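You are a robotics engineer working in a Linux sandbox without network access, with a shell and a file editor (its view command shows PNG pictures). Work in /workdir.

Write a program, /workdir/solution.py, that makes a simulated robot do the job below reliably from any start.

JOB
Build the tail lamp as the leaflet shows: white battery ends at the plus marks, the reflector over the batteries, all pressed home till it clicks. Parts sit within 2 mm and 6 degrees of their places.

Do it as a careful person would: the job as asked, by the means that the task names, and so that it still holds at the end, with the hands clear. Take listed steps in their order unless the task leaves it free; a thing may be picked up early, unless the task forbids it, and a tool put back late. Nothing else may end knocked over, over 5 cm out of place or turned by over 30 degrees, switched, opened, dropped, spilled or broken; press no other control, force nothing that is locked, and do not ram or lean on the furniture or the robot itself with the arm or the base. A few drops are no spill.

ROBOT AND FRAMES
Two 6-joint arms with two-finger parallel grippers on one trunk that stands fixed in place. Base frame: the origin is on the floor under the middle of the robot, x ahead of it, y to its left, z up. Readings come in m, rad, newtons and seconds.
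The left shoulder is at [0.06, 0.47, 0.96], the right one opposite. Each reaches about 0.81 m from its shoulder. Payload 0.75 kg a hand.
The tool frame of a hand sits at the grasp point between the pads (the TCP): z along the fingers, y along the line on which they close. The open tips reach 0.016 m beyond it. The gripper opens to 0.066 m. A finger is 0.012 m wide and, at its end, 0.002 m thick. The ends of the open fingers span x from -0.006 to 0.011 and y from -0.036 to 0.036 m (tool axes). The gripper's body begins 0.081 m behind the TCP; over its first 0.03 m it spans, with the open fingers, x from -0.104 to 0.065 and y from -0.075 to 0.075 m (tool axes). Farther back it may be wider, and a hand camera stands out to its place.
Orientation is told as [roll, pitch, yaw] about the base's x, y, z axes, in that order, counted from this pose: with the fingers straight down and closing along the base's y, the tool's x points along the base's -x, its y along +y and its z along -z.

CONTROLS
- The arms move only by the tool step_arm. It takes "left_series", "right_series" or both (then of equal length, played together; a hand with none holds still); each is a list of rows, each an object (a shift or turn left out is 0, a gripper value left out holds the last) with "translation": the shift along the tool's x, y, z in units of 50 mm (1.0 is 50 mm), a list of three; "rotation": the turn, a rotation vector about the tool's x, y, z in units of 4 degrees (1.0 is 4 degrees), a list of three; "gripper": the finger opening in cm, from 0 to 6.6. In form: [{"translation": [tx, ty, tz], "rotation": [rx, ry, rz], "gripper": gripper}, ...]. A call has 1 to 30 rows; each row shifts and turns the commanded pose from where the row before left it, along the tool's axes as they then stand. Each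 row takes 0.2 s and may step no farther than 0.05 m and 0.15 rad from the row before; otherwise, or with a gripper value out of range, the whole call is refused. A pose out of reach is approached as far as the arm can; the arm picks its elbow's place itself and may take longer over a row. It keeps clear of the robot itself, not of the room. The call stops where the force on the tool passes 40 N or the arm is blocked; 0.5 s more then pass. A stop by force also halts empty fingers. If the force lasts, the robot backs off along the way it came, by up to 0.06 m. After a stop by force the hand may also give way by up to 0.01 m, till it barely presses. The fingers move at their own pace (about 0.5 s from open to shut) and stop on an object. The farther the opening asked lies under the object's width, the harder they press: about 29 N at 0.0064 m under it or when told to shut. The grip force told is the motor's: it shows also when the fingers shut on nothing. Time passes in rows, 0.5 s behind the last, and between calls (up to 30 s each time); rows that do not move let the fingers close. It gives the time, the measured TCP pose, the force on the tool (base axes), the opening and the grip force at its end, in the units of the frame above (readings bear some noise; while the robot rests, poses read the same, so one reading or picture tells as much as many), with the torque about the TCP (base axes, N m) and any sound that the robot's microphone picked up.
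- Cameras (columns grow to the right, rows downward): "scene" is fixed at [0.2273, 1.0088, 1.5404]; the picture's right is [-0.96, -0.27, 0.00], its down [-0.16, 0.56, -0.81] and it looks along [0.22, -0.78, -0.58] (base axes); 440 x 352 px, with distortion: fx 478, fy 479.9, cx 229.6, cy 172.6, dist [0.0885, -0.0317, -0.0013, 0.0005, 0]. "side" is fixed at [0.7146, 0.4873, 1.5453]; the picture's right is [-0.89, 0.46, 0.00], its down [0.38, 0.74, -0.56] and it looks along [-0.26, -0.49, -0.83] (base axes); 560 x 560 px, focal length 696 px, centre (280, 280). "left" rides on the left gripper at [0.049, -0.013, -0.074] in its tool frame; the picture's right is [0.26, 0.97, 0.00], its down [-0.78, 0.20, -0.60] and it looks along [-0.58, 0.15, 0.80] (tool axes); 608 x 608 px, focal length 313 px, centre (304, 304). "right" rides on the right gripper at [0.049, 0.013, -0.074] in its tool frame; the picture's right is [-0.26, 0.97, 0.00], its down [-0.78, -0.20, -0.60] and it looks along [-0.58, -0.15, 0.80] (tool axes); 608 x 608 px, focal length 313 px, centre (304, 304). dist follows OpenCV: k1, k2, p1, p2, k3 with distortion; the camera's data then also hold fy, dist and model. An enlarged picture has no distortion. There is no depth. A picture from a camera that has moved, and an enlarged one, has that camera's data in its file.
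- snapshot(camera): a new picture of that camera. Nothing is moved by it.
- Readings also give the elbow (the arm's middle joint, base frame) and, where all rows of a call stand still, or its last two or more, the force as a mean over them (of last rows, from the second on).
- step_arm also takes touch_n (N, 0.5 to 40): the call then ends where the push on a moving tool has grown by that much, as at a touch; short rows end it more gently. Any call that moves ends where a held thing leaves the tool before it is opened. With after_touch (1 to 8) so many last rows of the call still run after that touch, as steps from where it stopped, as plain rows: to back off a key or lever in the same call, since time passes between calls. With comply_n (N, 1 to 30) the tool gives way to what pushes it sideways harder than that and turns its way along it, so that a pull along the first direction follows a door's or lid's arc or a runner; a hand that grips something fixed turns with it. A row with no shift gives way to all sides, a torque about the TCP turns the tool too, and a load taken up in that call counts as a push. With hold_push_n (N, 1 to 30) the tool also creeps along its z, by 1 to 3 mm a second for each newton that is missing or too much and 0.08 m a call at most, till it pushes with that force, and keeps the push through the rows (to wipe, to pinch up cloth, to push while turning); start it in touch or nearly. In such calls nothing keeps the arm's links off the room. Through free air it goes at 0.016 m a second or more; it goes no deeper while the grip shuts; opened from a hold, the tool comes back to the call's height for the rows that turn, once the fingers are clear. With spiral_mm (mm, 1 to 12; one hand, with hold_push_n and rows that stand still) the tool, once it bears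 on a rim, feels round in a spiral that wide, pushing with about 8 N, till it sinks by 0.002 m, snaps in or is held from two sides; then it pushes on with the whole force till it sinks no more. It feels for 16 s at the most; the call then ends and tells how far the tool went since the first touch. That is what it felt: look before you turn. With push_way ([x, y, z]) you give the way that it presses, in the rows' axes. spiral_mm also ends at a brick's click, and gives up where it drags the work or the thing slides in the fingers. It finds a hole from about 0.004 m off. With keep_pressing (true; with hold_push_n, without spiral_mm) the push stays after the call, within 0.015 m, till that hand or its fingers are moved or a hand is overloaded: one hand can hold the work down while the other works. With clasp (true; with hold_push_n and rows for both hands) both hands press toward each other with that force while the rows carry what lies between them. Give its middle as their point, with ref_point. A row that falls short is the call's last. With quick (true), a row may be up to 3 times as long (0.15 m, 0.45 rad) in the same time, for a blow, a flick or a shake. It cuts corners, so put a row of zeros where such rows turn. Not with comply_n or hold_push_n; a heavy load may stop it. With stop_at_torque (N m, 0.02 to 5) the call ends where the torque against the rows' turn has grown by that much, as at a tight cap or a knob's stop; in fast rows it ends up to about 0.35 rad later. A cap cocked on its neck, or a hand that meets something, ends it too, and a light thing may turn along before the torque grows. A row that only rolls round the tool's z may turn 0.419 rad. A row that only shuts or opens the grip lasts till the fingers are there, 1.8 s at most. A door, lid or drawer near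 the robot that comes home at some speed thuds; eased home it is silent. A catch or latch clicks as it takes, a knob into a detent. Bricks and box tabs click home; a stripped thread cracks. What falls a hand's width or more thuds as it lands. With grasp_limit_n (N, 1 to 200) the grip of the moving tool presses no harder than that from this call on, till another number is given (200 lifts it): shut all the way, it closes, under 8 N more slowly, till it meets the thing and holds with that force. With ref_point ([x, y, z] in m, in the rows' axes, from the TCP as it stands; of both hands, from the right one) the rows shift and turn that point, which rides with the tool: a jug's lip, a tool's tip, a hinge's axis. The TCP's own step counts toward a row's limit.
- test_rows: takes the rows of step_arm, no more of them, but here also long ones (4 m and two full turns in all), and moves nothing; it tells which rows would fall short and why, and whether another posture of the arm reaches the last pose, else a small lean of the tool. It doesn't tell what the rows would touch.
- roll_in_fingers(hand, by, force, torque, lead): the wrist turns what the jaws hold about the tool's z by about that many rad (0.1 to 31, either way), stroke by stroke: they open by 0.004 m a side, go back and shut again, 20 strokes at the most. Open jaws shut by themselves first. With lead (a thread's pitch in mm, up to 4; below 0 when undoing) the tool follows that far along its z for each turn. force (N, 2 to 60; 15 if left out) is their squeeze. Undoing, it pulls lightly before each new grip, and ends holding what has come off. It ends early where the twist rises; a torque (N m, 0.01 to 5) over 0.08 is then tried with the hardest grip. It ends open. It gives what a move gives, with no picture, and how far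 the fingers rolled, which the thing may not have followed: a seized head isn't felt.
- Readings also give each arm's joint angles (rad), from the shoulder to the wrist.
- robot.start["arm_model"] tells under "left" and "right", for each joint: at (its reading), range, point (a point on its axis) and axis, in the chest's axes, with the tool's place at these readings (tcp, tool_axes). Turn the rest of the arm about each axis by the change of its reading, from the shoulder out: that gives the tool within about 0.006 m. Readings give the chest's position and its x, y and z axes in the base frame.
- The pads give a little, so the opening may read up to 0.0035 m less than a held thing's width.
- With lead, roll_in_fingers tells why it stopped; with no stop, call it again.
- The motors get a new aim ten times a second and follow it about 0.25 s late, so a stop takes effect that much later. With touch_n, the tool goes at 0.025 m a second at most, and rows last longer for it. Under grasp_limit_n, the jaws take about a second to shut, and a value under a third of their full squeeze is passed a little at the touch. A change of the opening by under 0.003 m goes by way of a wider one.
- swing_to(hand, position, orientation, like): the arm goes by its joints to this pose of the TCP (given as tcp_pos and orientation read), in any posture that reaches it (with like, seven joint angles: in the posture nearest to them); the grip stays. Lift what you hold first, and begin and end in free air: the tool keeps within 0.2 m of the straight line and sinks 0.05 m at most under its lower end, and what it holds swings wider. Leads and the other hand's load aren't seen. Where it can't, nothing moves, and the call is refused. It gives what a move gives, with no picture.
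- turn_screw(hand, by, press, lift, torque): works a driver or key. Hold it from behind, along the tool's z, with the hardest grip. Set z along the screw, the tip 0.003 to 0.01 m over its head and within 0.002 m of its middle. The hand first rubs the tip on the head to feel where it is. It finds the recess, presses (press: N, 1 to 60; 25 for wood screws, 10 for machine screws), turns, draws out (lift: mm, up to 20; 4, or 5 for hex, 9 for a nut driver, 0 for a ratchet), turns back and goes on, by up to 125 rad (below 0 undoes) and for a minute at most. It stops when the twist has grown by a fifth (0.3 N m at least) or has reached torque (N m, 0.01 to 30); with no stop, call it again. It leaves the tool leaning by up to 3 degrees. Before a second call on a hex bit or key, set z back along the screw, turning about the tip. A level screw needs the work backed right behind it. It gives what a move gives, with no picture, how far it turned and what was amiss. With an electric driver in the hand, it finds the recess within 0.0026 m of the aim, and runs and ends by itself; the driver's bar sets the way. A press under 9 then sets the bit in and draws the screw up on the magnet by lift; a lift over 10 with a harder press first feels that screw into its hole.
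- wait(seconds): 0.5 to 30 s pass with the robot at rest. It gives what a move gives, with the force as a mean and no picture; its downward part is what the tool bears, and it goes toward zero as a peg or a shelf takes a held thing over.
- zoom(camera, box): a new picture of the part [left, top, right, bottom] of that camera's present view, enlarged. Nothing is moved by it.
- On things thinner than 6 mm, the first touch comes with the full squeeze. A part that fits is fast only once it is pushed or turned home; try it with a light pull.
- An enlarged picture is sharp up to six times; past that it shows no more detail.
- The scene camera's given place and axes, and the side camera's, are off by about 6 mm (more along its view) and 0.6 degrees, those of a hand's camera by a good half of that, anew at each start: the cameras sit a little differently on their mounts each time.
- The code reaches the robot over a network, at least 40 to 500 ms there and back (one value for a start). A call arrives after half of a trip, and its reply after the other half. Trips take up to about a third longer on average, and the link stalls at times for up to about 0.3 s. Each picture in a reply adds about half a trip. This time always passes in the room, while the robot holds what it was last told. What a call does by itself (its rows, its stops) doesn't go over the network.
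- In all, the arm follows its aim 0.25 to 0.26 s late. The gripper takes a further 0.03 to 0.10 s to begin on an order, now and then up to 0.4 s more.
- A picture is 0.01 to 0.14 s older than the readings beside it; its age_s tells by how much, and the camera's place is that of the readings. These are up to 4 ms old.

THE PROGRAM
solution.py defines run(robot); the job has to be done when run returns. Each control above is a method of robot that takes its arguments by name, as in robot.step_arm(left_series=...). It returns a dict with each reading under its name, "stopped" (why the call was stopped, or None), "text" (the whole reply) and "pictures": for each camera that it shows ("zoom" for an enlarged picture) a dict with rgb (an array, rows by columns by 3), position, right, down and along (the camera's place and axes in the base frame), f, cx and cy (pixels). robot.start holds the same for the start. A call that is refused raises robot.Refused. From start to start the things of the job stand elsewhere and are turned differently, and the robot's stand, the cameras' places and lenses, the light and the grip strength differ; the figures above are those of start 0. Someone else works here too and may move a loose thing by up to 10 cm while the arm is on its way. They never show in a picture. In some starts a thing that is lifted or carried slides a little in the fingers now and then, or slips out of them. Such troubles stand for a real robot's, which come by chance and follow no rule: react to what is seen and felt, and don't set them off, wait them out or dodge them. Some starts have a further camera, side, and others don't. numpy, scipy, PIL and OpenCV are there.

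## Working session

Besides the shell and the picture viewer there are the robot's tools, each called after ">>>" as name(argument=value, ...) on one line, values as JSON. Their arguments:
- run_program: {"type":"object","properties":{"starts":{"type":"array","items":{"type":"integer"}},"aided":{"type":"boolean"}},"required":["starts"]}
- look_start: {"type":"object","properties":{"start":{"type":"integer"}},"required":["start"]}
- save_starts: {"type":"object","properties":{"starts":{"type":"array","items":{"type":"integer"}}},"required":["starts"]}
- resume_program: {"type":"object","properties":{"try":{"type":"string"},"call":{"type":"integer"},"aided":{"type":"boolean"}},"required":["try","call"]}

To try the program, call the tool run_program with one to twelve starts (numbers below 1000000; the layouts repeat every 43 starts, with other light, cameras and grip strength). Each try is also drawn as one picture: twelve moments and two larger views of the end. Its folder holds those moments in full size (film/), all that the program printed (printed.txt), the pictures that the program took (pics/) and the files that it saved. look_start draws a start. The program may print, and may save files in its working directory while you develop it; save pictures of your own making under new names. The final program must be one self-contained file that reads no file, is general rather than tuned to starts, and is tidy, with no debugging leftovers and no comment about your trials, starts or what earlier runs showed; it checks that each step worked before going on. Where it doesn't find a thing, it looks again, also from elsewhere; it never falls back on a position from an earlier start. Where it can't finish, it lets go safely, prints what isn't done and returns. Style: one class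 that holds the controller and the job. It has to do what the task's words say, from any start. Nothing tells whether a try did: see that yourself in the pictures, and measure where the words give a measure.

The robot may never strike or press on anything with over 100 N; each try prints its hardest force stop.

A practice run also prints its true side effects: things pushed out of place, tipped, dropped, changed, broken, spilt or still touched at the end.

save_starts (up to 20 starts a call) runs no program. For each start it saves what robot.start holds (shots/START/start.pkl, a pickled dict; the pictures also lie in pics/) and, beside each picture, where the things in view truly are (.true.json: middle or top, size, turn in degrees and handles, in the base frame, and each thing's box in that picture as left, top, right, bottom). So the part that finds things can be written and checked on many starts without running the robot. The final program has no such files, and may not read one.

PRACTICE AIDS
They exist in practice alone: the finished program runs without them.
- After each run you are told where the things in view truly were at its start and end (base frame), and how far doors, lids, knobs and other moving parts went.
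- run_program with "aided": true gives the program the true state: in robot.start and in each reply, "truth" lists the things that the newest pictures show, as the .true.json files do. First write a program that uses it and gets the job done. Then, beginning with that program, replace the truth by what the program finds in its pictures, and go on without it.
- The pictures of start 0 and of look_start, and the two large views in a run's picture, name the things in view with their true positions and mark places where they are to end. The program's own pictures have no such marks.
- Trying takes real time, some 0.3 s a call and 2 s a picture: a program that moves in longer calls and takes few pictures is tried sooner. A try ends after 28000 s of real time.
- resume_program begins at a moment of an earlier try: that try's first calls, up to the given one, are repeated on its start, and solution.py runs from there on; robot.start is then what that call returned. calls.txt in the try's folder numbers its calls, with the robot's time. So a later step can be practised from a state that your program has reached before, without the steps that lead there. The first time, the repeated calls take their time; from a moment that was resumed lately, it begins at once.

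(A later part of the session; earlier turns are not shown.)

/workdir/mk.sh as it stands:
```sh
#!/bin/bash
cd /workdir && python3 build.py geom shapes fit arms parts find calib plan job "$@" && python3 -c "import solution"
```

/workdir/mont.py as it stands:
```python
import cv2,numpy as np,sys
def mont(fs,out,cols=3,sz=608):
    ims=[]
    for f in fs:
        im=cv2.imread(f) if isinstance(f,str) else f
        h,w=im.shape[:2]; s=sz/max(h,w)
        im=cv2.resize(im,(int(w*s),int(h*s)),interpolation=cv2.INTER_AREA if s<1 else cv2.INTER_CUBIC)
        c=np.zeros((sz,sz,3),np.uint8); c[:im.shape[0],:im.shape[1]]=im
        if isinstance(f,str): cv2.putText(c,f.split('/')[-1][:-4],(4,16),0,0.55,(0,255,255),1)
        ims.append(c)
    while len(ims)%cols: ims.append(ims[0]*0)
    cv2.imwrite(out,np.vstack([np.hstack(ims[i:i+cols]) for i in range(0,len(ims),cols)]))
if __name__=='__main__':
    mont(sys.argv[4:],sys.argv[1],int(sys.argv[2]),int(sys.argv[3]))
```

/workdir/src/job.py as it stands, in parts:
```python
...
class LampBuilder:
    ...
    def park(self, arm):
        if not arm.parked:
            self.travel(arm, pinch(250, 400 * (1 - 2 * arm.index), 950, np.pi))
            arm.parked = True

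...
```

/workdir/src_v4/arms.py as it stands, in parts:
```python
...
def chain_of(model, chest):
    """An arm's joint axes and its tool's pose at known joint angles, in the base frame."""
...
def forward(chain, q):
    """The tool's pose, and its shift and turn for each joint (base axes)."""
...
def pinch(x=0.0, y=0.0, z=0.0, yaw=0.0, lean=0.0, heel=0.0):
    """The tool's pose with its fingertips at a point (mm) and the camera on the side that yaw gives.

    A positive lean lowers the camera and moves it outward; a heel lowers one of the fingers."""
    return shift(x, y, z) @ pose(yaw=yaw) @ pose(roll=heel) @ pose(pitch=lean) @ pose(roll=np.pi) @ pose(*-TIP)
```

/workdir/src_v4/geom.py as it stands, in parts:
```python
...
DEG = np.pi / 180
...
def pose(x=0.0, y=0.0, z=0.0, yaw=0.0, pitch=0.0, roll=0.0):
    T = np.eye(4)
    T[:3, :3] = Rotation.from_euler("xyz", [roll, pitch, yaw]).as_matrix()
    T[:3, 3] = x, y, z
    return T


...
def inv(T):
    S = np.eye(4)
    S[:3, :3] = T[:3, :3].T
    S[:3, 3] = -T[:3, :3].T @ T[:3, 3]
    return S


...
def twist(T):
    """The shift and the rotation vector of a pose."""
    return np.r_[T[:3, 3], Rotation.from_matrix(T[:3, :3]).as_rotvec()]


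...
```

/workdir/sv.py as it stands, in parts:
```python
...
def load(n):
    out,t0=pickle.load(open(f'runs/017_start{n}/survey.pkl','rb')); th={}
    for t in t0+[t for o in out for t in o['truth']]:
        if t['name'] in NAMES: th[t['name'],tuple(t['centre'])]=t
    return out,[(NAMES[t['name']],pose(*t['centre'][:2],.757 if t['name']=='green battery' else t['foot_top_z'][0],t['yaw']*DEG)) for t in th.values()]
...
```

```bash
cd /workdir; grep -A90 -m1 "MOVE circuit" runs/023_start18/printed.txt | cut -c1-230; ls runs/023_start18 | head -100
```

```text
 141 MOVE circuit board right x0 yaw180 lean-8 heel0 w38 from (284 61 758.0 -95°) to None clock 304.4
 143   sight base far True 0.38/930[-1.8  2.   0.   0.4 -0.  -0.1] 0.38/930[ 1.7 -0.3  0.   0.4 -0.1  4.5] (262 -106 740.4 79°)
 146   sight circuit board far True 0.55/355[-2.5  0.9  0.   0.2  0.3 -0. ] 0.55/355[ 1.6 -0.9  0.1  0.3  0.3 -5.4] (284 63 757.1 -95°)
 148   sight circuit board near True 0.51/388[-0.3  0.2  0.6  0.  -0.   0. ] (284 63 757.4 -95°)
 149    grip 52.0 -> 51.9
 150       tip [283.7  65.6 759.5] F [-2.6 -6.7  2.9]
 156    home True 6 [-0.6 -1.2  0.7  0.3 -0.3  0.4] q3 1.10
 157    grip 0.0 -> 36.5
 159   held 0.50/337[-0.2 -0.1  0.5  1.7 -0.2  0.3] width 36.5
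      [call 160 heard None stopped stopped in row 30 (right hand): the held thing left the tool; the commanded pose is now the measured one ]
 160  FIT_IN raised seated False clock 355.1
Trouble: the circuit board is not in the fingers.
 162    grip 30.0 -> 30.2
 163       tip [265.5 -30.8 808.7] F [-0.7 -1.6 -4.3]
 168   cand circuit board 0.37/396 0.36/396 | (268 -56 753.5 -19°)1.04 (268 -56 753.0 -19°)1.04
 181   cand circuit board 0.19/366 0.25/394 0.47/405 0.31/396 0.26/358 0.50/406 | (269 -58 752.7 161°)0.89 (269 -58 752.5 -19°)0.91
 185   cand circuit board 0.25/403 0.28/437 | 
 189   cand circuit board 0.26/437 0.24/403 | 
 189 SURVEY circuit board(269 -57 755.1 -19°) table 739.5 clock 402.2
 189 MOVE circuit board right x0 yaw-90 lean-0 heel0 w38 from (269 -57 755.1 -19°) to None clock 402.2
 192   sight base far True 0.34/1201[ 0.1  0.9  0.3 -0.1  0.2  0.1] 0.34/1201[2.7 2.6 0.3 0.1 0.1 4.6] (260 -103 740.0 80°)
 194   sight circuit board far True 0.35/389[ 0.6  0.6 -1.7  0.1  0.6 -0.4] 0.35/389[ 1.2  3.4 -1.7 -0.1  0.9 10.7] (270 -57 753.5 -19°)
 196    home True 1 [ 0.5 -0.6 -0.9 -0.1  0.1  0.4] q3 1.56
 197   sight circuit board near False 0.31/403[ 0.  -0.3  0.2 -0.   0.2  0.1] 0.31/403[ 1.4  2.1  0.2  0.   1.1 -4.2] (270 -57 753.5 -19°)
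Trouble: the circuit board can't be made out from close by.
 199    grip 74.0 -> 66.0
 200       tip [267.9 -59.5 799. ] F [-0.7 -0.1 -4.7]
 200 MOVE circuit board right x0 yaw-90 lean8 heel0 w38 from (270 -57 753.5 -19°) to None clock 439.7
 202   sight base far True 0.36/1268[ 0.   0.2  0.2  0.  -0.1 -0. ] 0.36/1268[ 2.6  2.   0.2  0.2 -0.2  4.5] (260 -103 740.0 80°)
 204   sight circuit board far True 0.34/402[ 0.5 -0.1 -1.   0.2  0.5 -0.2] 0.34/402[ 1.9  2.4 -1.   0.2  0.9 -4.3] (270 -57 753.3 -19°)
 206   sight circuit board near True 0.34/398[-0.3 -0.1  0.4 -0.1  0.   0.1] 0.34/398[ 1.1  2.3  0.4  0.1  0.9 -4.2] (270 -57 753.7 -19°)
 207    grip 52.0 -> 51.7
 208       tip [271.2 -55.6 756.4] F [-1.8 -0.8  3.2]
 210    home True 2 [-0.5 -0.3 -0.4 -0.3 -0.  -0.2] q3 1.72
 211    grip 0.0 -> 36.9
 213   held 0.27/320[ 0.1 -0.1 -0.   0.1 -0.7 -0.3] 0.27/320[ 0.1 -0.1 -0.   0.1 -0.7 -0.3] width 36.9
 215   cmp 0.13/327[ 0.1 -0.6 -0.3  0.2 -0.   0. ] 0.24/328[-0.   0.2 -2.3 -0.2  0.5  0.1] REL [-1.3  1.4 16.7  0.1  0.1  0.1]
 215  FIT_IN raised seated False clock 483.7
Trouble: the circuit board can't be made out in the fingers.
 215  put_down (270 -57 753.7 -19°)
 218   held 0.18/330[ 0.1 -1.2 -0.7  0.   0.2  0.1] 0.27/329[-0.1  0.1 -2.2 -0.2  0.8  0.2] width 36.8
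 219    home True 1 [-1.2  0.8  0.9  0.2 -0.3  0.4] q3 1.72
 223    grip 48.0 -> 47.7
 224       tip [271.7 -55.9 773.9] F [ 0.3 -0.7 -3.7]
 226   sight circuit board far True 0.35/357[-0.3 -0.  -0.6  0.1 -1.7 -0.2] 0.32/357[ 2.4 -1.1 -0.6 -1.8 -0.  -4. ] (272 -56 753.1 -19°)
 228    grip 73.9 -> 65.9
 229       tip [273.  -57.1 825.5] F [-0.2  0.1 -4.9]
 229 MOVE circuit board right x0 yaw-90 lean-8 heel0 w38 from (272 -56 753.1 -19°) to None clock 512.1
 231   sight base far True 0.32/1137[-0.8  0.3 -0.4  0.1  0.3  0. ] 0.32/1137[ 1.8  2.  -0.4  0.2  0.2  4.6] (260 -104 739.2 80°)
 233   sight circuit board far True 0.40/366[-0.2  0.6 -2.  -0.3 -0.9 -0.2] 0.40/366[ 1.8  1.2 -2.  -0.4 -1.1 -4. ] (272 -55 753.3 -19°)
 235   sight circuit board near False 0.33/382[ 0.1 -0.4 -0.   0.1 -0.2 -0. ] 0.33/380[ 1.5  2.  -0.  -0.3 -1.2 -4. ] (272 -55 753.3 -19°)
Trouble: the circuit board can't be made out from close by.
 237    grip 73.9 -> 65.9
 238       tip [271.6 -56.3 797.8] F [ 0.3  0.3 -3.7]
 238 MOVE circuit board right x0 yaw-90 lean16 heel0 w38 from (272 -55 753.3 -19°) to None clock 539.0
 240   sight base far True 0.34/1168[-0.3  0.2  0.2 -0.3 -0.1 -0.2] 0.34/1168[ 2.3  1.9  0.2 -0.2 -0.1  4.3] (260 -104 739.7 79°)
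 242   sight circuit board far True 0.35/358[ 0.2 -0.4 -1.1  0.2 -1.5 -0.1] 0.33/358[ 4.  -1.1 -1.1 -1.8 -0.  -4. ] (272 -56 752.9 -19°)
 244    home True 1 [-0.4  0.3  0.9 -0.   0.5 -0.2] q3 1.85
 245   sight circuit board near True 0.35/362[-0.2  0.1  0.1  0.  -0.2 -0.1] 0.35/360[-4.5  0.7  0.1  1.9 -0.  -4.1] (272 -56 752.9 -19°)
 246    grip 52.0 -> 52.0
 247    home True 1 [ 0.5  0.2  0.8 -0.2 -0.1  0.4] q3 1.85
 248       tip [273.1 -54.7 753.6] F [-3.7 -6.3  3.7]
 249    grip 0.0 -> 36.8
 251   held 0.30/327[ 0.1 -0.5 -0.1 -0.  -0.  -0.4] 0.30/327[ 0.1 -0.5 -0.1 -0.  -0.  -0.4] width 36.8
 254   cmp 0.30/327[-0.   0.1 -0.  -0.1 -0.  -0. ] 0.36/774[ 0.9 -0.4  0.5  0.  -0.2 -0.3] REL [-0.6  2.5 17.3  0.3  0.2  0.4]
 255    home True 1 [-0.3  0.2 -2.9 -0.1  0.3 -0.2] q3 1.59
 260    home True 4 [-0.3  0.2 -1.8 -0.2 -0.1 -0.1] q3 1.58
 261   cmp 0.32/326[ 0. -0.  0. -0. -0. -0.] 0.36/664[-0.2 -0.  -0.   0.1  0.  -0. ] REL [ 1.9 -0.7 10.4  0.   0.   0.1]
 262       rel [ 2.6 -0.3  7.7  0.3  0.3  0. ] F [-2.4 -4.  10.2] want [ 0.  21.1  0.   0.   0.   0. ] got [ 0.1 10.7 -8.8  2.6  4.6  0.1]
 263   cmp 0.33/317[-0. -0.  0. -0. -0. -0.] 0.37/648[ 0.1  0.1 -0.2  0.1  0.   0. ] REL [ 2.5 -0.4  7.9  0.3  0.2  0. ]
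 263   lowered [ 2.5 -0.4  7.9]
 265   cmp 0.30/318[-0.   0.1 -0.  -0.  -0.  -0. ] 0.35/765[-0.7  0.5  0.   0.   0.1  0.1] REL [ 4.5 -0.6 19.2  0.5  0.4  0. ]
 266    home True 1 [-0.5 -0.1 -0.3 -0.   0.1  0.5] q3 1.59
 273    home True 6 [ 0.  -0.3 -0.  -0.1 -0.2  0.2] q3 1.58
 274   cmp 0.33/318[-0. -0. -0.  0. -0.  0.] 0.36/673[ 0.6 -0.7  0.1 -0.  -0.1 -0.1] REL [ 0.8  0.4  8.4  0.1  0.4 -0.1]
 278    home True 4 [-0.2  0.2 -0.8  0.2 -0.4 -0. ] q3 1.57
 279   cmp 0.33/318[ 0. -0.  0.  0. -0. -0.] 0.36/666[ 0.   0.3  0.  -0.  -0.  -0.1] REL [ 1.6 -1.1  9.3 -0.2  0.4  0.1]
 280       rel [ 2.3 -1.1  7.8 -0.1  0.5  0. ] F [-3.1 -5.8 10.5] want [ 0.  18.6  0.   0.   0.   0. ] got [-0.2  6.3 -5.8  1.5  2.1 -0.5]
 281   cmp 0.33/318[ 0.  0. -0. -0. -0.  0.] 0.36/636[ 0.2 -0.2 -0.1 -0.   0.   0. ] REL [ 2.1 -0.9  7.9 -0.   0.4  0. ]
 281   lowered [ 2.1 -0.9  7.9]
 283   cmp 0.31/318[ 0.  0. -0. -0. -0.  0.] 0.36/741[-0.   0.1 -0.1 -0.  -0.   0. ] REL [ 3.5 -1.6 19.3 -0.2  0.1 -0.2]
 284    home True 1 [ 0.2  0.9  2.2  0.3 -0.5  0.2] q3 1.58
 287    home True 2 [-0.1 -0.3 -0.   0.1 -0.1 -0.2] q3 1.58
 288   cmp 0.33/317[ 0. -0.  0.  0.  0. -0.] 0.36/638[-0.   0.1  0.3  0.  -0.   0. ] REL [ 1.4 -1.2  8.3 -0.2  0.1  0.2]
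 289       rel [ 1.6 -1.1  7.8  0.   0.4  0.2] F [-2.6 -5.8  9.6] want [ 0.  16.3  0.   0.   0.   0. ] got [-0.5  5.  -7.1  0.5  7.8  0.9]
 290   cmp 0.33/318[-0. -0. -0.  0. -0. -0.] 0.36/635[-0.1 -0.1 -0.   0.   0.1  0. ] REL [ 1.7 -1.1  7.9  0.   0.3  0.2]
 290   lowered [ 1.7 -1.1  7.9]
 292   cmp 0.30/318[ 0.   0.1 -0.  -0.1 -0.   0. ] 0.36/780[-0.1  0.  -0.3 -0.1 -0.  -0. ] REL [ 2.6 -1.6 20.4 -0.1  0.2  0. ]
 293    home True 1 [-0.8  1.8 -0.6  0.2 -0.4 -0.2] q3 1.57
 304    home False 10 [-1.3 -0.6 -0.3  0.7 -0.   0.1] q3 1.58
 305   cmp 0.34/317[ 0. -0.  0.  0.  0. -0.] 0.35/652[ 0.2  0.   0.2  0.  -0.1  0.1] REL [ 2.7  0.7  8.6 -0.7  0.1 -0.1]
calls.txt
d0050_sight_base.jpg
d0053_sight_base.jpg
d0060_held.jpg
d0062_held.jpg
d0069_sight_base.jpg
d0073_sight_base.jpg
d0075_sight_battery.jpg
d0079_sight_battery.jpg
d0088_held.jpg
d0090_cmp.jpg
d0098_cmp.jpg
d0101_cmp.jpg
d0109_sight_base.jpg
d0112_sight_battery.jpg
d0114_sight_battery.jpg
d0123_held.jpg
d0126_cmp.jpg
d0131_cmp.jpg
d0134_cmp.jpg
d0143_sight_base.jpg
d0146_sight_circuit_board.jpg
d0148_sight_circuit_board.jpg
d0159_held.jpg
d0192_sight_base.jpg
d0194_sight_circuit_board.jpg
d0197_sight_circuit_board.jpg
d0202_sight_base.jpg
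d0204_sight_circuit_board.jpg
d0206_sight_circuit_board.jpg
d0213_held.jpg
d0215_cmp.jpg
d0218_held.jpg
d0226_sight_circuit_board.jpg
d0231_sight_base.jpg
d0233_sight_circuit_board.jpg
d0235_sight_circuit_board.jpg
d0240_sight_base.jpg
d0242_sight_circuit_board.jpg
d0245_sight_circuit_board.jpg
d0251_held.jpg
d0254_cmp.jpg
d0261_cmp.jpg
d0263_cmp.jpg
d0265_cmp.jpg
d0274_cmp.jpg
d0279_cmp.jpg
d0281_cmp.jpg
d0283_cmp.jpg
d0288_cmp.jpg
d0290_cmp.jpg
d0292_cmp.jpg
d0305_cmp.jpg
d0308_cmp.jpg
d0310_cmp.jpg
d0312_cmp.jpg
d0321_cmp.jpg
d0323_cmp.jpg
d0325_cmp.jpg
d0329_cmp.jpg
d0338_cmp.jpg
d0340_cmp.jpg
d0342_cmp.jpg
d0344_cmp.jpg
d0354_cmp.jpg
d0356_cmp.jpg
d0360_held.jpg
d0367_sight_circuit_board.jpg
d0374_sight_base.jpg
d0377_sight_circuit_board.jpg
d0380_sight_circuit_board.jpg
d0390_held.jpg
d0393_cmp.jpg
d0397_cmp.jpg
d0402_cmp.jpg
d0404_cmp.jpg
d0406_cmp.jpg
d0411_cmp.jpg
d0413_cmp.jpg
d0415_cmp.jpg
d0419_cmp.jpg
d0427_cmp.jpg
d0430_cmp.jpg
d0432_cmp.jpg
d0434_cmp.jpg
d0439_cmp.jpg
d0441_cmp.jpg
d0443_cmp.jpg
d0447_cmp.jpg
d0450_cmp.jpg
d0452_cmp.jpg
d0454_cmp.jpg
d0460_cmp.jpg
d0462_cmp.jpg
d0464_cmp.jpg
d0474_sight_base.jpg
d0476_sight_base.jpg
d0478_sight_circuit_board.jpg
d0480_sight_circuit_board.jpg
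d0511_sight_base.jpg
```

```bash
cd /workdir/runs/023_start18; python3 ../../mont.py ../../v/a.png 3 520 d0159_held.jpg d0194_sight_circuit_board.jpg d0206_sight_circuit_board.jpg d0213_held.jpg d0251_held.jpg d0263_cmp.jpg; ls | grep -v jpg
```

```text
calls.txt
film
film.png
pics
printed.txt
raw.pkl
solution.py
```

View /workdir/v/a.png

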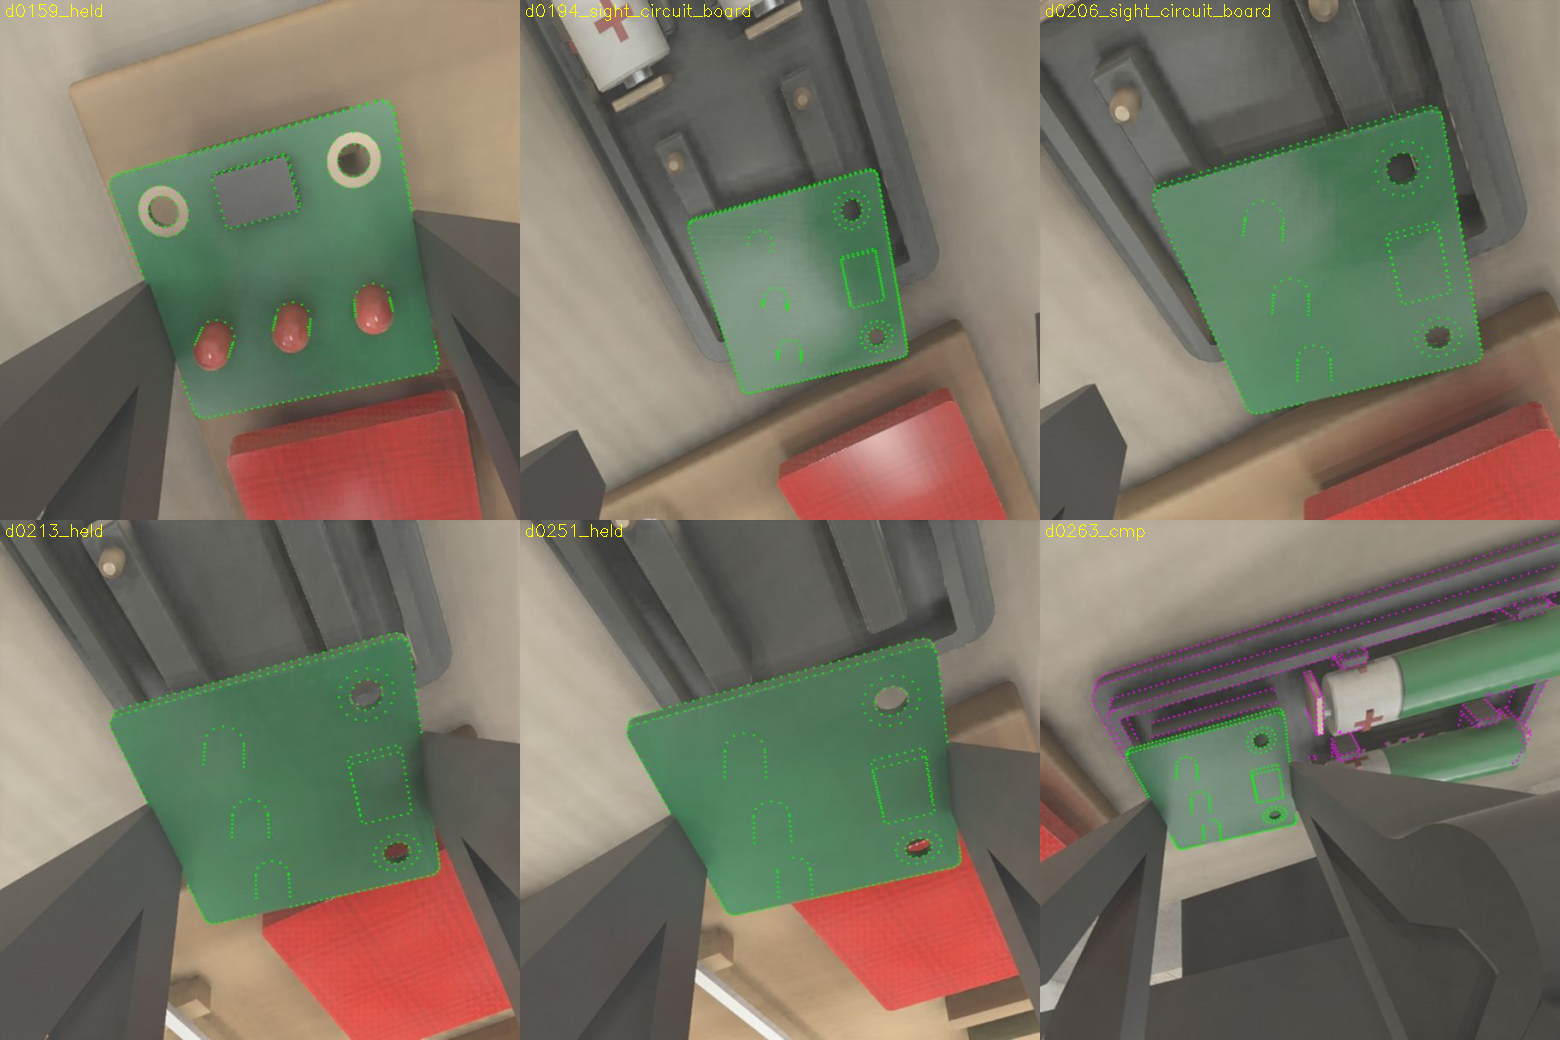

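```bash
cd /workdir; for d in runs/*; do n=$(grep -c "left the tool" $d/printed.txt 2>/dev/null); m=$(grep -c "MOVE" $d/printed.txt 2>/dev/null); echo -n "$(basename $d):$n/$m  "; done; echo; for d in runs/*; do grep -B6 "left the tool" $d/printed.txt | grep -E "left the tool|grip|held|MOVE" | cut -c1-170 | sed "s|^|$(basename $d) |"; done
```

```text
002_start1:/  003_start11:0/0  004_start11:0/0  005_start16:0/0  006_start16:0/0  007_start16:0/0  008_start11:0/0  009_start11:0/0  010_start16:0/0  011_start16:0/0  012_start16:0/0  013_start16:0/0  014_start16:0/0  015_start16:0/0  016_start0:0/0  016_start5:0/0  017_start0:0/0  017_start1:0/0  017_start2:0/0  017_start3:0/0  017_start4:0/0  017_start5:0/0  017_start6:0/0  017_start7:0/0  017_start8:0/0  017_start9:0/0  018_start16:0/45  019_start16:0/8  019_start2:1/11  020_start11:1/8  020_start12:0/9  020_start2:3/13  020_start4:0/12  021_start0:0/13  021_start1:0/9  021_start11:0/11  021_start5:0/9  022_start10:0/8  022_start3:0/15  022_start6:0/10  022_start7:0/8  022_start8:0/9  022_start9:0/14  023_start13:0/11  023_start14:0/16  023_start15:0/12  023_start17:1/12  023_start18:2/13  023_start19:0/10  023_start3:0/10  023_start9:0/8  
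019_start2  338    grip 0.0 -> 57.4
019_start2  340   held 0.53/666[-0.2 -0.1  0.4 -0.2 -0.1 -0.2] width 57.4
019_start2       [call 341 heard None stopped stopped in row 8 (left hand): the held thing left the tool; the commanded pose is now the measured one ]
020_start11   52 MOVE base right x15 yaw0 lean16 heel0 w58 from (440 -2 738.7 -90°) to (345 10 738.5 -100°) clock 117.3
020_start11   70    grip 0.0 -> 56.9
020_start11       [call 71 heard None stopped stopped in row 8 (right hand): the held thing left the tool; the commanded pose is now the measured one ]
020_start2  289 MOVE lens right x-18 yaw180 lean16 heel0 w58 from (452 6 738.4 81°) to (302 102 738.8 40°) clock 690.7
020_start2  298    grip 0.0 -> 57.3
020_start2       [call 299 heard None stopped stopped in row 9 (right hand): the held thing left the tool; the commanded pose is now the measured one ]
020_start2  398    grip 0.0 -> 57.2
020_start2  400   held 0.54/580[-0.1  0.1  0.2 -0.2 -0.1 -0.4] width 57.2
020_start2       [call 401 heard None stopped stopped in row 9 (left hand): the held thing left the tool; the commanded pose is now the measured one ]
020_start2  438    grip 0.0 -> 57.5
020_start2       [call 439 heard None stopped stopped in row 8 (left hand): the held thing left the tool; the commanded pose is now the measured one ]
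023_start17  363    grip 0.0 -> 57.0
023_start17  365   held 0.46/655[ 0.3  0.8  1.   2.7  1.7 -0. ] 0.64/646[-0.   0.   6.7  1.6  1.4 -0. ] width 57.0
023_start17       [call 367 heard None stopped stopped in row 10 (left hand): the held thing left the tool; the commanded pose is now the measured one ]
023_start18  149    grip 52.0 -> 51.9
023_start18  157    grip 0.0 -> 36.5
023_start18  159   held 0.50/337[-0.2 -0.1  0.5  1.7 -0.2  0.3] width 36.5
023_start18       [call 160 heard None stopped stopped in row 30 (right hand): the held thing left the tool; the commanded pose is now the measured one ]
023_start18       [call 468 heard None stopped stopped in row 9 (left hand): the held thing left the tool; the commanded pose is now the measured one ]grep: runs/002_start1/printed.txt: No such file or directory
```

```bash
cd /workdir; cat > t15.py <<'E'
import pickle,sys,numpy as np
sys.path.insert(0,'src')
from job import *
np.set_printoptions(precision=3,suppress=True,linewidth=200)
model,raw=pickle.load(open(f'runs/{sys.argv[1]}/raw.pkl','rb'))
a,b=int(sys.argv[2]),int(sys.argv[3])
ch=[chain_of(model[n],pose(z=.96)) for n in('left','right')]
for n,i,pre,aims,q,lag,F,M in raw:
    if a<=n<=b:
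        T=forward(ch[i],q)[0]; A=forward(ch[i],aims[-1])[0]
        print(n,i,'aim',aims[-1],'q-aim',q-aims[-1],'tcp',T[:3,3],'d',(T[:3,3]-A[:3,3])*1e3,F)
print(ch[0].limits.T, ch[0].points)
E
python3 t15.py 023_start14 270 312; sed -n '270,290p' runs/023_start14/calls.txt | cut -c1-300
```

```text
271 1 aim [ 0.812  0.607  0.685 -0.116  1.702  0.882] q-aim [ 0.001  0.009 -0.019  0.007  0.019 -0.002] tcp [ 0.445 -0.095  1.06 ] d [-1.719  0.594  0.852] [-9.3, -8.2, -4.9]
274 1 aim [ 0.319 -0.476  2.348  0.047  1.27   0.421] q-aim [-0.001  0.009 -0.009  0.011  0.001 -0.011] tcp [ 0.251 -0.396  0.966] d [1.783 2.56  0.845] [4.3, 2.8, 2.7]
275 0 aim [0.362 0.246 2.129 0.014 0.578 0.068] q-aim [-0.006 -0.008  0.015  0.007 -0.008  0.002] tcp [0.409 0.338 0.824] d [-2.857  2.675 -0.541] [-5.5, 2.2, 2.6]
277 0 aim [ 1.189  0.438  1.776  0.031  0.73  -0.028] q-aim [-0.003  0.004  0.001 -0.021  0.004  0.019] tcp [0.231 0.044 0.828] d [ 3.206  3.303 -2.239] [-2.0, 5.1, 1.4]
279 0 aim [ 1.176  0.506  1.823  0.053  0.616 -0.047] q-aim [ 0.006 -0.025 -0.033 -0.037  0.059  0.035] tcp [0.232 0.044 0.809] d [ 3.069 -4.421 17.446] [0.3, -1.1, 3.3]
280 0 aim [ 1.18   0.516  1.832  0.062  0.609 -0.053] q-aim [ 0.002 -0.034 -0.042 -0.044  0.08   0.04 ] tcp [0.231 0.046 0.808] d [ 6.149 -4.334 23.264] [1.3, -3.4, 0.6]
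281 0 aim [ 1.18   0.524  1.838  0.068  0.602 -0.058] q-aim [ 0.001 -0.042 -0.058 -0.053  0.111  0.044] tcp [0.231 0.047 0.81 ] d [ 7.976 -5.536 29.974] [1.9, -1.9, 1.0]
282 0 aim [ 1.18   0.528  1.841  0.075  0.606 -0.062] q-aim [ 0.002 -0.05  -0.064 -0.053  0.125  0.05 ] tcp [0.23  0.048 0.812] d [ 7.728 -6.585 34.422] [0.0, -2.9, 2.5]
283 0 aim [ 1.18   0.53   1.84   0.078  0.618 -0.064] q-aim [ 0.001 -0.055 -0.07  -0.054  0.134  0.049] tcp [0.229 0.049 0.814] d [ 8.607 -7.535 37.907] [0.7, -2.2, 3.1]
284 0 aim [ 1.186  0.533  1.839  0.072  0.633 -0.054] q-aim [-0.008 -0.057 -0.074 -0.043  0.144  0.04 ] tcp [0.228 0.052 0.815] d [11.15  -6.469 39.642] [0.8, -2.5, 1.8]
285 0 aim [ 1.188  0.536  1.837  0.076  0.652 -0.062] q-aim [-0.01  -0.06  -0.088 -0.046  0.167  0.059] tcp [0.228 0.055 0.818] d [13.138 -7.085 44.498] [1.6, -1.6, 2.4]
286 0 aim [ 1.189  0.538  1.828  0.077  0.688 -0.062] q-aim [-0.011 -0.061 -0.091 -0.045  0.172  0.06 ] tcp [0.226 0.058 0.82 ] d [13.616 -7.079 45.949] [1.6, -1.8, 2.1]
287 0 aim [ 1.19   0.539  1.821  0.079  0.724 -0.064] q-aim [-0.015 -0.063 -0.096 -0.042  0.185  0.061] tcp [0.224 0.062 0.823] d [14.296 -6.044 48.049] [0.9, -1.7, 1.8]
288 0 aim [ 1.189  0.541  1.813  0.085  0.766 -0.068] q-aim [-0.018 -0.064 -0.103 -0.036  0.192  0.059] tcp [0.222 0.066 0.826] d [15.459 -7.053 50.71 ] [1.4, -1.7, 2.1]
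289 0 aim [ 1.19   0.541  1.804  0.09   0.81  -0.072] q-aim [-0.018 -0.065 -0.117 -0.032  0.21   0.072] tcp [0.219 0.068 0.833] d [15.394 -8.581 55.18 ] [1.5, -2.9, 1.7]
291 0 aim [ 1.191  0.529  1.789  0.088  0.865 -0.07 ] q-aim [-0.019 -0.051 -0.127 -0.029  0.214  0.07 ] tcp [0.217 0.071 0.838] d [15.283 -8.408 52.439] [1.7, -2.8, 0.2]
292 0 aim [ 1.192  0.53   1.77   0.086  0.919 -0.071] q-aim [-0.021 -0.047 -0.132 -0.026  0.217  0.068] tcp [0.215 0.074 0.843] d [15.758 -8.383 52.909] [1.3, -3.3, 1.7]
293 0 aim [ 1.193  0.544  1.751  0.085  0.97  -0.075] q-aim [-0.021 -0.055 -0.132 -0.021  0.217  0.068] tcp [0.212 0.078 0.846] d [15.313 -9.318 57.007] [0.0, -0.8, 2.7]
294 0 aim [ 1.194  0.545  1.739  0.085  1.015 -0.079] q-aim [-0.023 -0.05  -0.141 -0.014  0.224  0.068] tcp [0.21  0.08  0.851] d [ 15.414 -10.311  58.064] [0.5, -0.8, 2.3]
295 0 aim [ 1.195  0.546  1.723  0.086  1.062 -0.083] q-aim [-0.022 -0.049 -0.14  -0.016  0.219  0.062] tcp [0.208 0.083 0.855] d [ 15.454 -10.098  57.732] [0.9, -0.6, 2.7]
296 0 aim [ 1.196  0.545  1.714  0.083  1.096 -0.089] q-aim [-0.026 -0.045 -0.146 -0.006  0.221  0.06 ] tcp [0.207 0.085 0.858] d [ 15.814 -10.965  58.033] [0.7, -1.2, 3.2]
297 0 aim [ 1.195  0.545  1.704  0.085  1.127 -0.095] q-aim [-0.022 -0.041 -0.151 -0.012  0.223  0.063] tcp [0.206 0.086 0.862] d [ 15.342 -11.471  57.856] [0.4, -1.5, 2.2]
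298 0 aim [ 1.197  0.545  1.695  0.081  1.154 -0.098] q-aim [-0.024 -0.04  -0.152 -0.005  0.223  0.06 ] tcp [0.205 0.088 0.864] d [ 15.103 -11.348  57.961] [1.0, -1.3, 3.1]
299 0 aim [ 1.197  0.544  1.69   0.08   1.174 -0.101] q-aim [-0.025 -0.038 -0.146 -0.005  0.218  0.057] tcp [0.203 0.091 0.865] d [14.575 -9.844 55.755] [0.7, -2.3, 0.7]
300 0 aim [ 1.197  0.542  1.697  0.078  1.183 -0.106] q-aim [-0.023 -0.036 -0.15  -0.005  0.218  0.059] tcp [0.202 0.093 0.865] d [ 14.56  -11.439  55.853] [1.1, -3.2, 1.3]
301 0 aim [ 1.204  0.586  1.949  0.045  0.445 -0.084] q-aim [-0.028 -0.076 -0.344  0.019  0.846  0.04 ] tcp [0.204 0.093 0.845] d [ -2.688  15.222 111.67 ] [2.3, -3.5, 0.2]
303 0 aim [ 1.204  0.599  1.95   0.045  0.431 -0.085] q-aim [-0.029 -0.066 -0.362  0.018  0.901  0.044] tcp [0.202 0.098 0.842] d [ -4.354  19.226 113.395] [3.7, -6.3, -0.5]
304 0 aim [ 1.195  0.564  1.71   0.073  1.199 -0.096] q-aim [-0.025  0.152 -0.583  0.047  0.887  0.083] tcp [0.193 0.103 0.927] d [  8.093 -13.131 127.4  ] [-4.1, 10.7, -0.3]
306 0 aim [ 1.188  0.661  1.249  0.13   1.948 -0.067] q-aim [-0.021  0.113 -0.218  0.01   0.207  0.07 ] tcp [0.195 0.094 0.929] d [ 14.515 -10.992  17.318] [-6.9, 16.5, -4.6]
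307 0 aim [0.379 0.403 2.022 0.029 0.818 0.028] q-aim [ 0.786  0.39  -0.994  0.118  1.337 -0.022] tcp [0.195 0.094 0.921] d [-188.144 -242.753  133.529] [-6.0, 11.4, -3.3]
309 0 aim [ 1.195  0.594  1.649 -0.006  0.976 -0.045] q-aim [-0.03   0.205 -0.621  0.158  1.179  0.054] tcp [0.194 0.094 0.919] d [-27.023  29.693 129.705] [-4.8, 9.4, -3.9]
311 0 aim [ 1.209  0.667  1.683 -0.023  0.873 -0.047] q-aim [-0.044  0.132 -0.652  0.174  1.283  0.056] tcp [0.194 0.095 0.919] d [-21.531  25.086 169.857] [-1.0, 0.4, -3.1]
[[-3.054 -1.815  0.035 -3.054 -1.833 -3.054]
 [ 3.054  1.222  3.107  3.054  2.199  3.054]] [[0.06  0.47  0.912]
 [0.06  0.47  0.96 ]
 [0.165 0.403 1.239]
 [0.334 0.295 1.229]
 [0.418 0.241 1.224]
 [0.416 0.242 1.119]]
270 591.8 s zoom
271 595.0 s step_arm
272 595.2 s snapshot
273 595.8 s zoom
274 606.9 s step_arm
275 610.1 s step_arm
276 610.3 s zoom
277 619.2 s step_arm
278 619.4 s zoom
279 622.2 s step_arm
280 624.2 s step_arm
281 626.3 s step_arm
282 629.1 s step_arm
283 632.0 s step_arm
284 634.6 s step_arm
285 637.2 s step_arm
286 639.9 s step_arm
287 642.6 s step_arm
288 645.7 s step_arm
289 648.6 s step_arm
290 648.8 s zoom
```

```bash
cd /workdir; cat build.py; cat exp/e8.py; ls runs/023_start14/film | head -20; python3 mont.py v/a.png 2 700 runs/023_start14/film/$(ls runs/023_start14/film | sed -n 7p) runs/023_start14/film/$(ls runs/023_start14/film | sed -n 9p) start0/pics/000_scene.png start0/pics/000_side.png
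```

```text
import re,sys
def strip(p):
    s=open(p).read()
    return re.sub(r'^from (geom|shapes|fit|arms|parts|find|calib|plan|job) import \*\n+','',s,flags=re.M).strip('\n')
open('solution.py','w').write('\n\n\n'.join(strip(p if '/' in p else f'src/{p}.py') for p in sys.argv[1:])+'\n')
def run(robot):
    b=LampBuilder(Counted(robot)); L,R=b.arms; out=[]
    park(b,L); park(b,R); print(b.find_fingertips(L),b.find_fingertips(R))
    for arm,y in((L,170),(R,-90)):
        for x,lean in((300,-4),(370,4),(440,12)):
            b.travel(arm,pinch(x,y,1040,np.pi,lean*DEG),.066)
            r=b.robot.snapshot(camera=arm.name)
            out.append(dict(arm=arm.index,q=arm.q,pic=r['pictures'][arm.name],truth=r['truth'],width=arm.width,cam=b.camera(arm),eye=arm.eye))
        park(b,arm)
    pickle.dump((out,robot.start['truth']),open('survey.pkl','wb'))
00_0s.png
01_38s.png
02_97s.png
03_144s.png
04_243s.png
05_339s.png
06_541s.png
07_756s.png
08_937s.png
09_1101s.png
10_1363s.png
11_1519s.png
```

View /workdir/v/a.png

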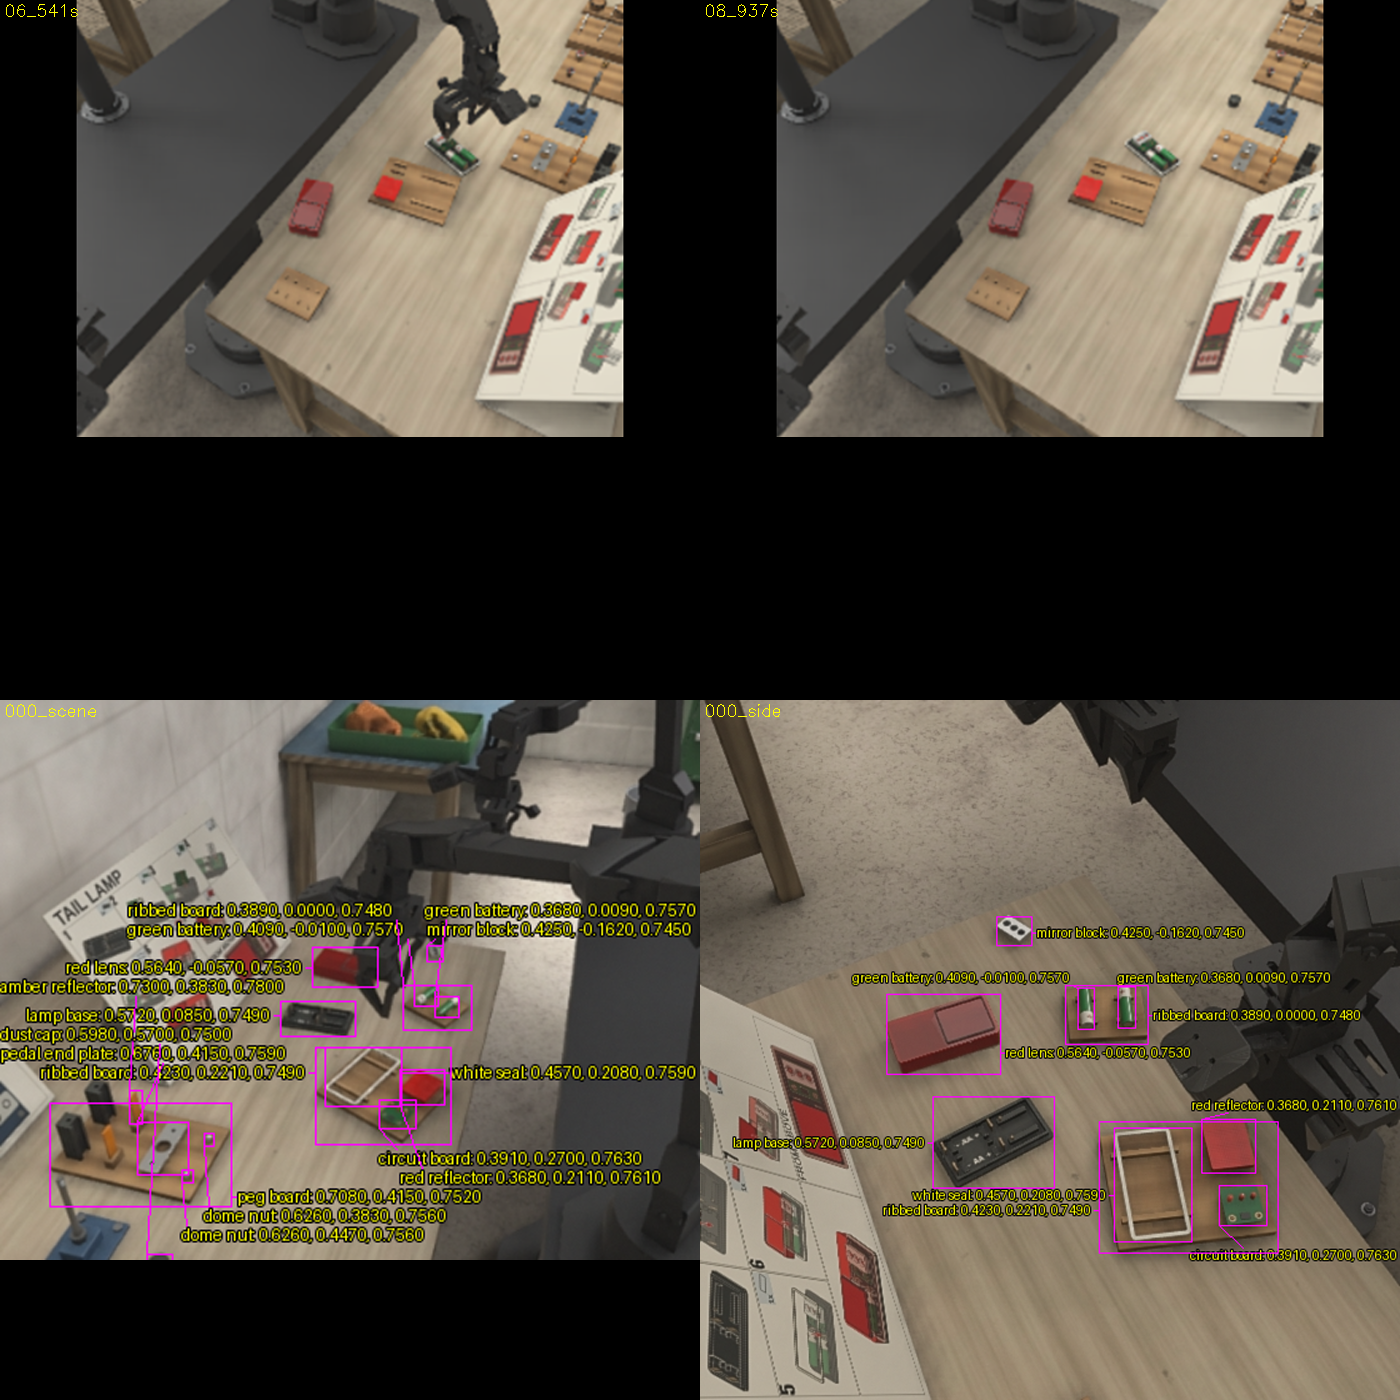

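```bash
cd /workdir; cat > exp/e9.py <<'E'
import pickle,time
def run(robot):
    b=LampBuilder(robot); L,R=b.arms; out=[]
    b.park(L); b.park(R)
    def test(arm,poses):
        poses=[forward(arm.chain,arm.aim)[0]]+poses
        steps=[twist(inv(a)@c) for a,c in zip(poses,poses[1:])]
        rows=[{"translation":(s[:3]/.05).tolist(),"rotation":(s[3:]/(4*DEG)).tolist()} for s in steps]
        try: r=robot.test_rows(**{arm.name+'_series':rows})
        except robot.Refused as e: return 'refused '+str(e)
        if not out: print(r.keys())
        return r['text']
    t0=time.time()
    for arm,y in((L,60),):
      for yaw in range(0,360,30):
        for lean in (-16,0,16,32):
          for z in (745,800):
            xs=np.arange(330,130,-8)
            t=test(arm,[pinch(330,y,z,np.pi,0)]+[pinch(x,y,z,yaw*DEG,lean*DEG) for x in xs])
            out.append((arm.index,y,yaw,lean,z,t))
            if len(out)<4: print(yaw,lean,z,t[:900],time.time()-t0)
    pickle.dump(out,open('rows.pkl','wb'))
E
./mk.sh exp/e9.py
```

```text
(no output)
```

>>> run_program(starts=[14])

```text
start 14: the program ran to its end; ended at 27 s after 98 calls; force stops 0; side effects: none; picture: runs/024_start14/film.png
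truly, at the start (base frame, m): lamp base middle [0.433, -0.043, 0.749], turned 106.0 degrees; mirror block middle [0.48, 0.059, 0.745], turned -132.0 degrees; white seal middle [0.422, 0.214, 0.759], turned -81.0 degrees; green battery middle [0.298, -0.104, 0.757], turned -86.0 degrees; green battery middle [0.343, -0.101, 0.757], turned 94.0 degrees; circuit board middle [0.334, 0.234, 0.763], turned -81.0 degrees; red lens middle [0.329, 0.026, 0.753], turned 95.0 degrees; red reflector middle [0.344, 0.171, 0.761], turned -81.0 degrees; ribbed board middle [0.387, 0.208, 0.749], turned -81.0 degrees; dome nut middle [0.526, 0.383, 0.756], turned -90.0 degrees; ribbed board middle [0.32, -0.103, 0.748], turned -86.0 degrees; amber reflector middle [0.63, 0.383, 0.78], turned 0.0 degrees; dome nut middle [0.526, 0.447, 0.756], turned -90.0 degrees; pedal end plate middle [0.576, 0.415, 0.759], turned -90.0 degrees; peg board middle [0.608, 0.415, 0.752], turned -90.0 degrees; amber reflector middle [0.63, 0.447, 0.78], turned 0.0 degrees
truly, at the end (base frame, m): lamp base middle [0.433, -0.043, 0.749], turned 106.0 degrees; mirror block middle [0.48, 0.059, 0.745], turned -132.0 degrees; white seal middle [0.422, 0.214, 0.759], turned -81.0 degrees; green battery middle [0.298, -0.104, 0.757], turned -86.0 degrees; green battery middle [0.343, -0.101, 0.757], turned 94.0 degrees; circuit board middle [0.334, 0.234, 0.763], turned -81.0 degrees; red lens middle [0.329, 0.026, 0.753], turned 95.0 degrees; red reflector middle [0.344, 0.171, 0.761], turned -81.0 degrees; ribbed board middle [0.387, 0.208, 0.749], turned -81.0 degrees; dome nut middle [0.526, 0.383, 0.756], turned -90.0 degrees; dome nut middle [0.526, 0.447, 0.756], turned -90.0 degrees; dust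 cap middle [0.498, 0.57, 0.75], turned -90.0 degrees; ribbed board middle [0.32, -0.103, 0.748], turned -86.0 degrees; pedal end plate middle [0.576, 0.415, 0.759], turned -90.0 degrees; peg board middle [0.608, 0.415, 0.752], turned -90.0 degrees; amber reflector middle [0.63, 0.383, 0.78], turned 0.0 degrees
dict_keys(['stopped', 'text', 'left hand would fall short', 'pictures'])
0 -16 745 left hand would fall short: row 5, 6, 7, 8, 9, 10, 11, 12, 13, 14, 15, 16, 17, 18, 19, 20, 21, 22, 23, 24, 25, 26 (row 5: the arm would meet the robot's body; short by 0.008 m and 0.0 rad; no clear posture reaches the last pose from here) 1.2075364589691162
0 -16 800 left hand would fall short: row 19, 20, 21, 22, 23, 24, 25, 26 (row 19: the arm would meet the robot's body; short by 0.009 m and 0.0 rad; no clear posture reaches the last pose from here) 1.791792631149292
0 0 745 left hand would fall short: row 18, 19, 20, 21, 22, 23, 24, 25, 26 (row 18: the arm would meet the robot's body; short by 0.003 m and 0.0 rad; no clear posture reaches the last pose from here) 2.2657341957092285
```

```bash
cd /workdir; cat > t16.py <<'E'
import pickle,re,sys,numpy as np
sys.path.insert(0,'src')
from job import *
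out=pickle.load(open('runs/024_start14/rows.pkl','rb'))
xs=np.arange(330,130,-8); tab={}
for a,y,yaw,lean,z,t in out:
    m=re.search(r'\(row (\d+): ([^;]*); short by ([\d.]+) m',t)
    tab[yaw,lean,z]=(xs[int(m[1])-2]+float(m[3])*1000,m[2][-12:],int(m[1])) if m else (0,t[:20],0)
for z in (745,800):
  print('z',z)
  for yaw in range(0,360,30): print(yaw,[('%.0f'%tab[yaw,l,z][0],tab[yaw,l,z][1]) for l in(-16,0,16,32)])
pickle.dump(tab,open('tab.pkl','wb'))
E
python3 t16.py
```

```text
z 745
0 [('314', "robot's body"), ('205', "robot's body"), ('186', "robot's body"), ('175', "robot's body")]
30 [('302', "robot's body"), ('230', "robot's body"), ('214', "robot's body"), ('198', "robot's body")]
60 [('261', "robot's body"), ('240', "robot's body"), ('230', "robot's body"), ('220', "robot's body")]
90 [('249', "robot's body"), ('234', "robot's body"), ('247', "robot's body"), ('249', "robot's body")]
120 [('226', "robot's body"), ('236', "robot's body"), ('254', "robot's body"), ('270', "robot's body")]
150 [('207', "robot's body"), ('223', "robot's body"), ('255', "robot's body"), ('271', "robot's body")]
180 [('179', "robot's body"), ('197', "robot's body"), ('259', "robot's body"), ('276', "robot's body")]
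210 [('207', "robot's body"), ('223', "robot's body"), ('242', "robot's body"), ('267', "robot's body")]
240 [('227', "robot's body"), ('236', "robot's body"), ('254', "robot's body"), ('270', "robot's body")]
270 [('249', "robot's body"), ('234', "robot's body"), ('248', "robot's body"), ('249', "robot's body")]
300 [('308', 'he shoulder)'), ('332', 'he shoulder)'), ('330', 'he shoulder)'), ('333', 'he shoulder)')]
330 [('335', 'he shoulder)'), ('333', 'he shoulder)'), ('333', 'he shoulder)'), ('332', 'he shoulder)')]
z 800
0 [('203', "robot's body"), ('191', "robot's body"), ('183', "robot's body"), ('180', "robot's body")]
30 [('223', "robot's body"), ('211', "robot's body"), ('204', "robot's body"), ('197', "robot's body")]
60 [('230', "robot's body"), ('222', "robot's body"), ('216', "robot's body"), ('212', "robot's body")]
90 [('223', "robot's body"), ('221', "robot's body"), ('223', "robot's body"), ('227', "robot's body")]
120 [('214', "robot's body"), ('219', "robot's body"), ('225', "robot's body"), ('235', "robot's body")]
150 [('199', "robot's body"), ('205', "robot's body"), ('214', "robot's body"), ('227', "robot's body")]
180 [('179', "robot's body"), ('184', "robot's body"), ('193', "robot's body"), ('207', "robot's body")]
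210 [('199', "robot's body"), ('205', "robot's body"), ('215', "robot's body"), ('228', "robot's body")]
240 [('214', "robot's body"), ('219', "robot's body"), ('224', "robot's body"), ('235', "robot's body")]
270 [('224', "robot's body"), ('221', "robot's body"), ('222', "robot's body"), ('226', "robot's body")]
300 [('315', 'he shoulder)'), ('332', 'he shoulder)'), ('330', 'he shoulder)'), ('330', 'he shoulder)')]
330 [('335', 'he shoulder)'), ('333', 'he shoulder)'), ('332', 'he shoulder)'), ('332', 'he shoulder)')]
```

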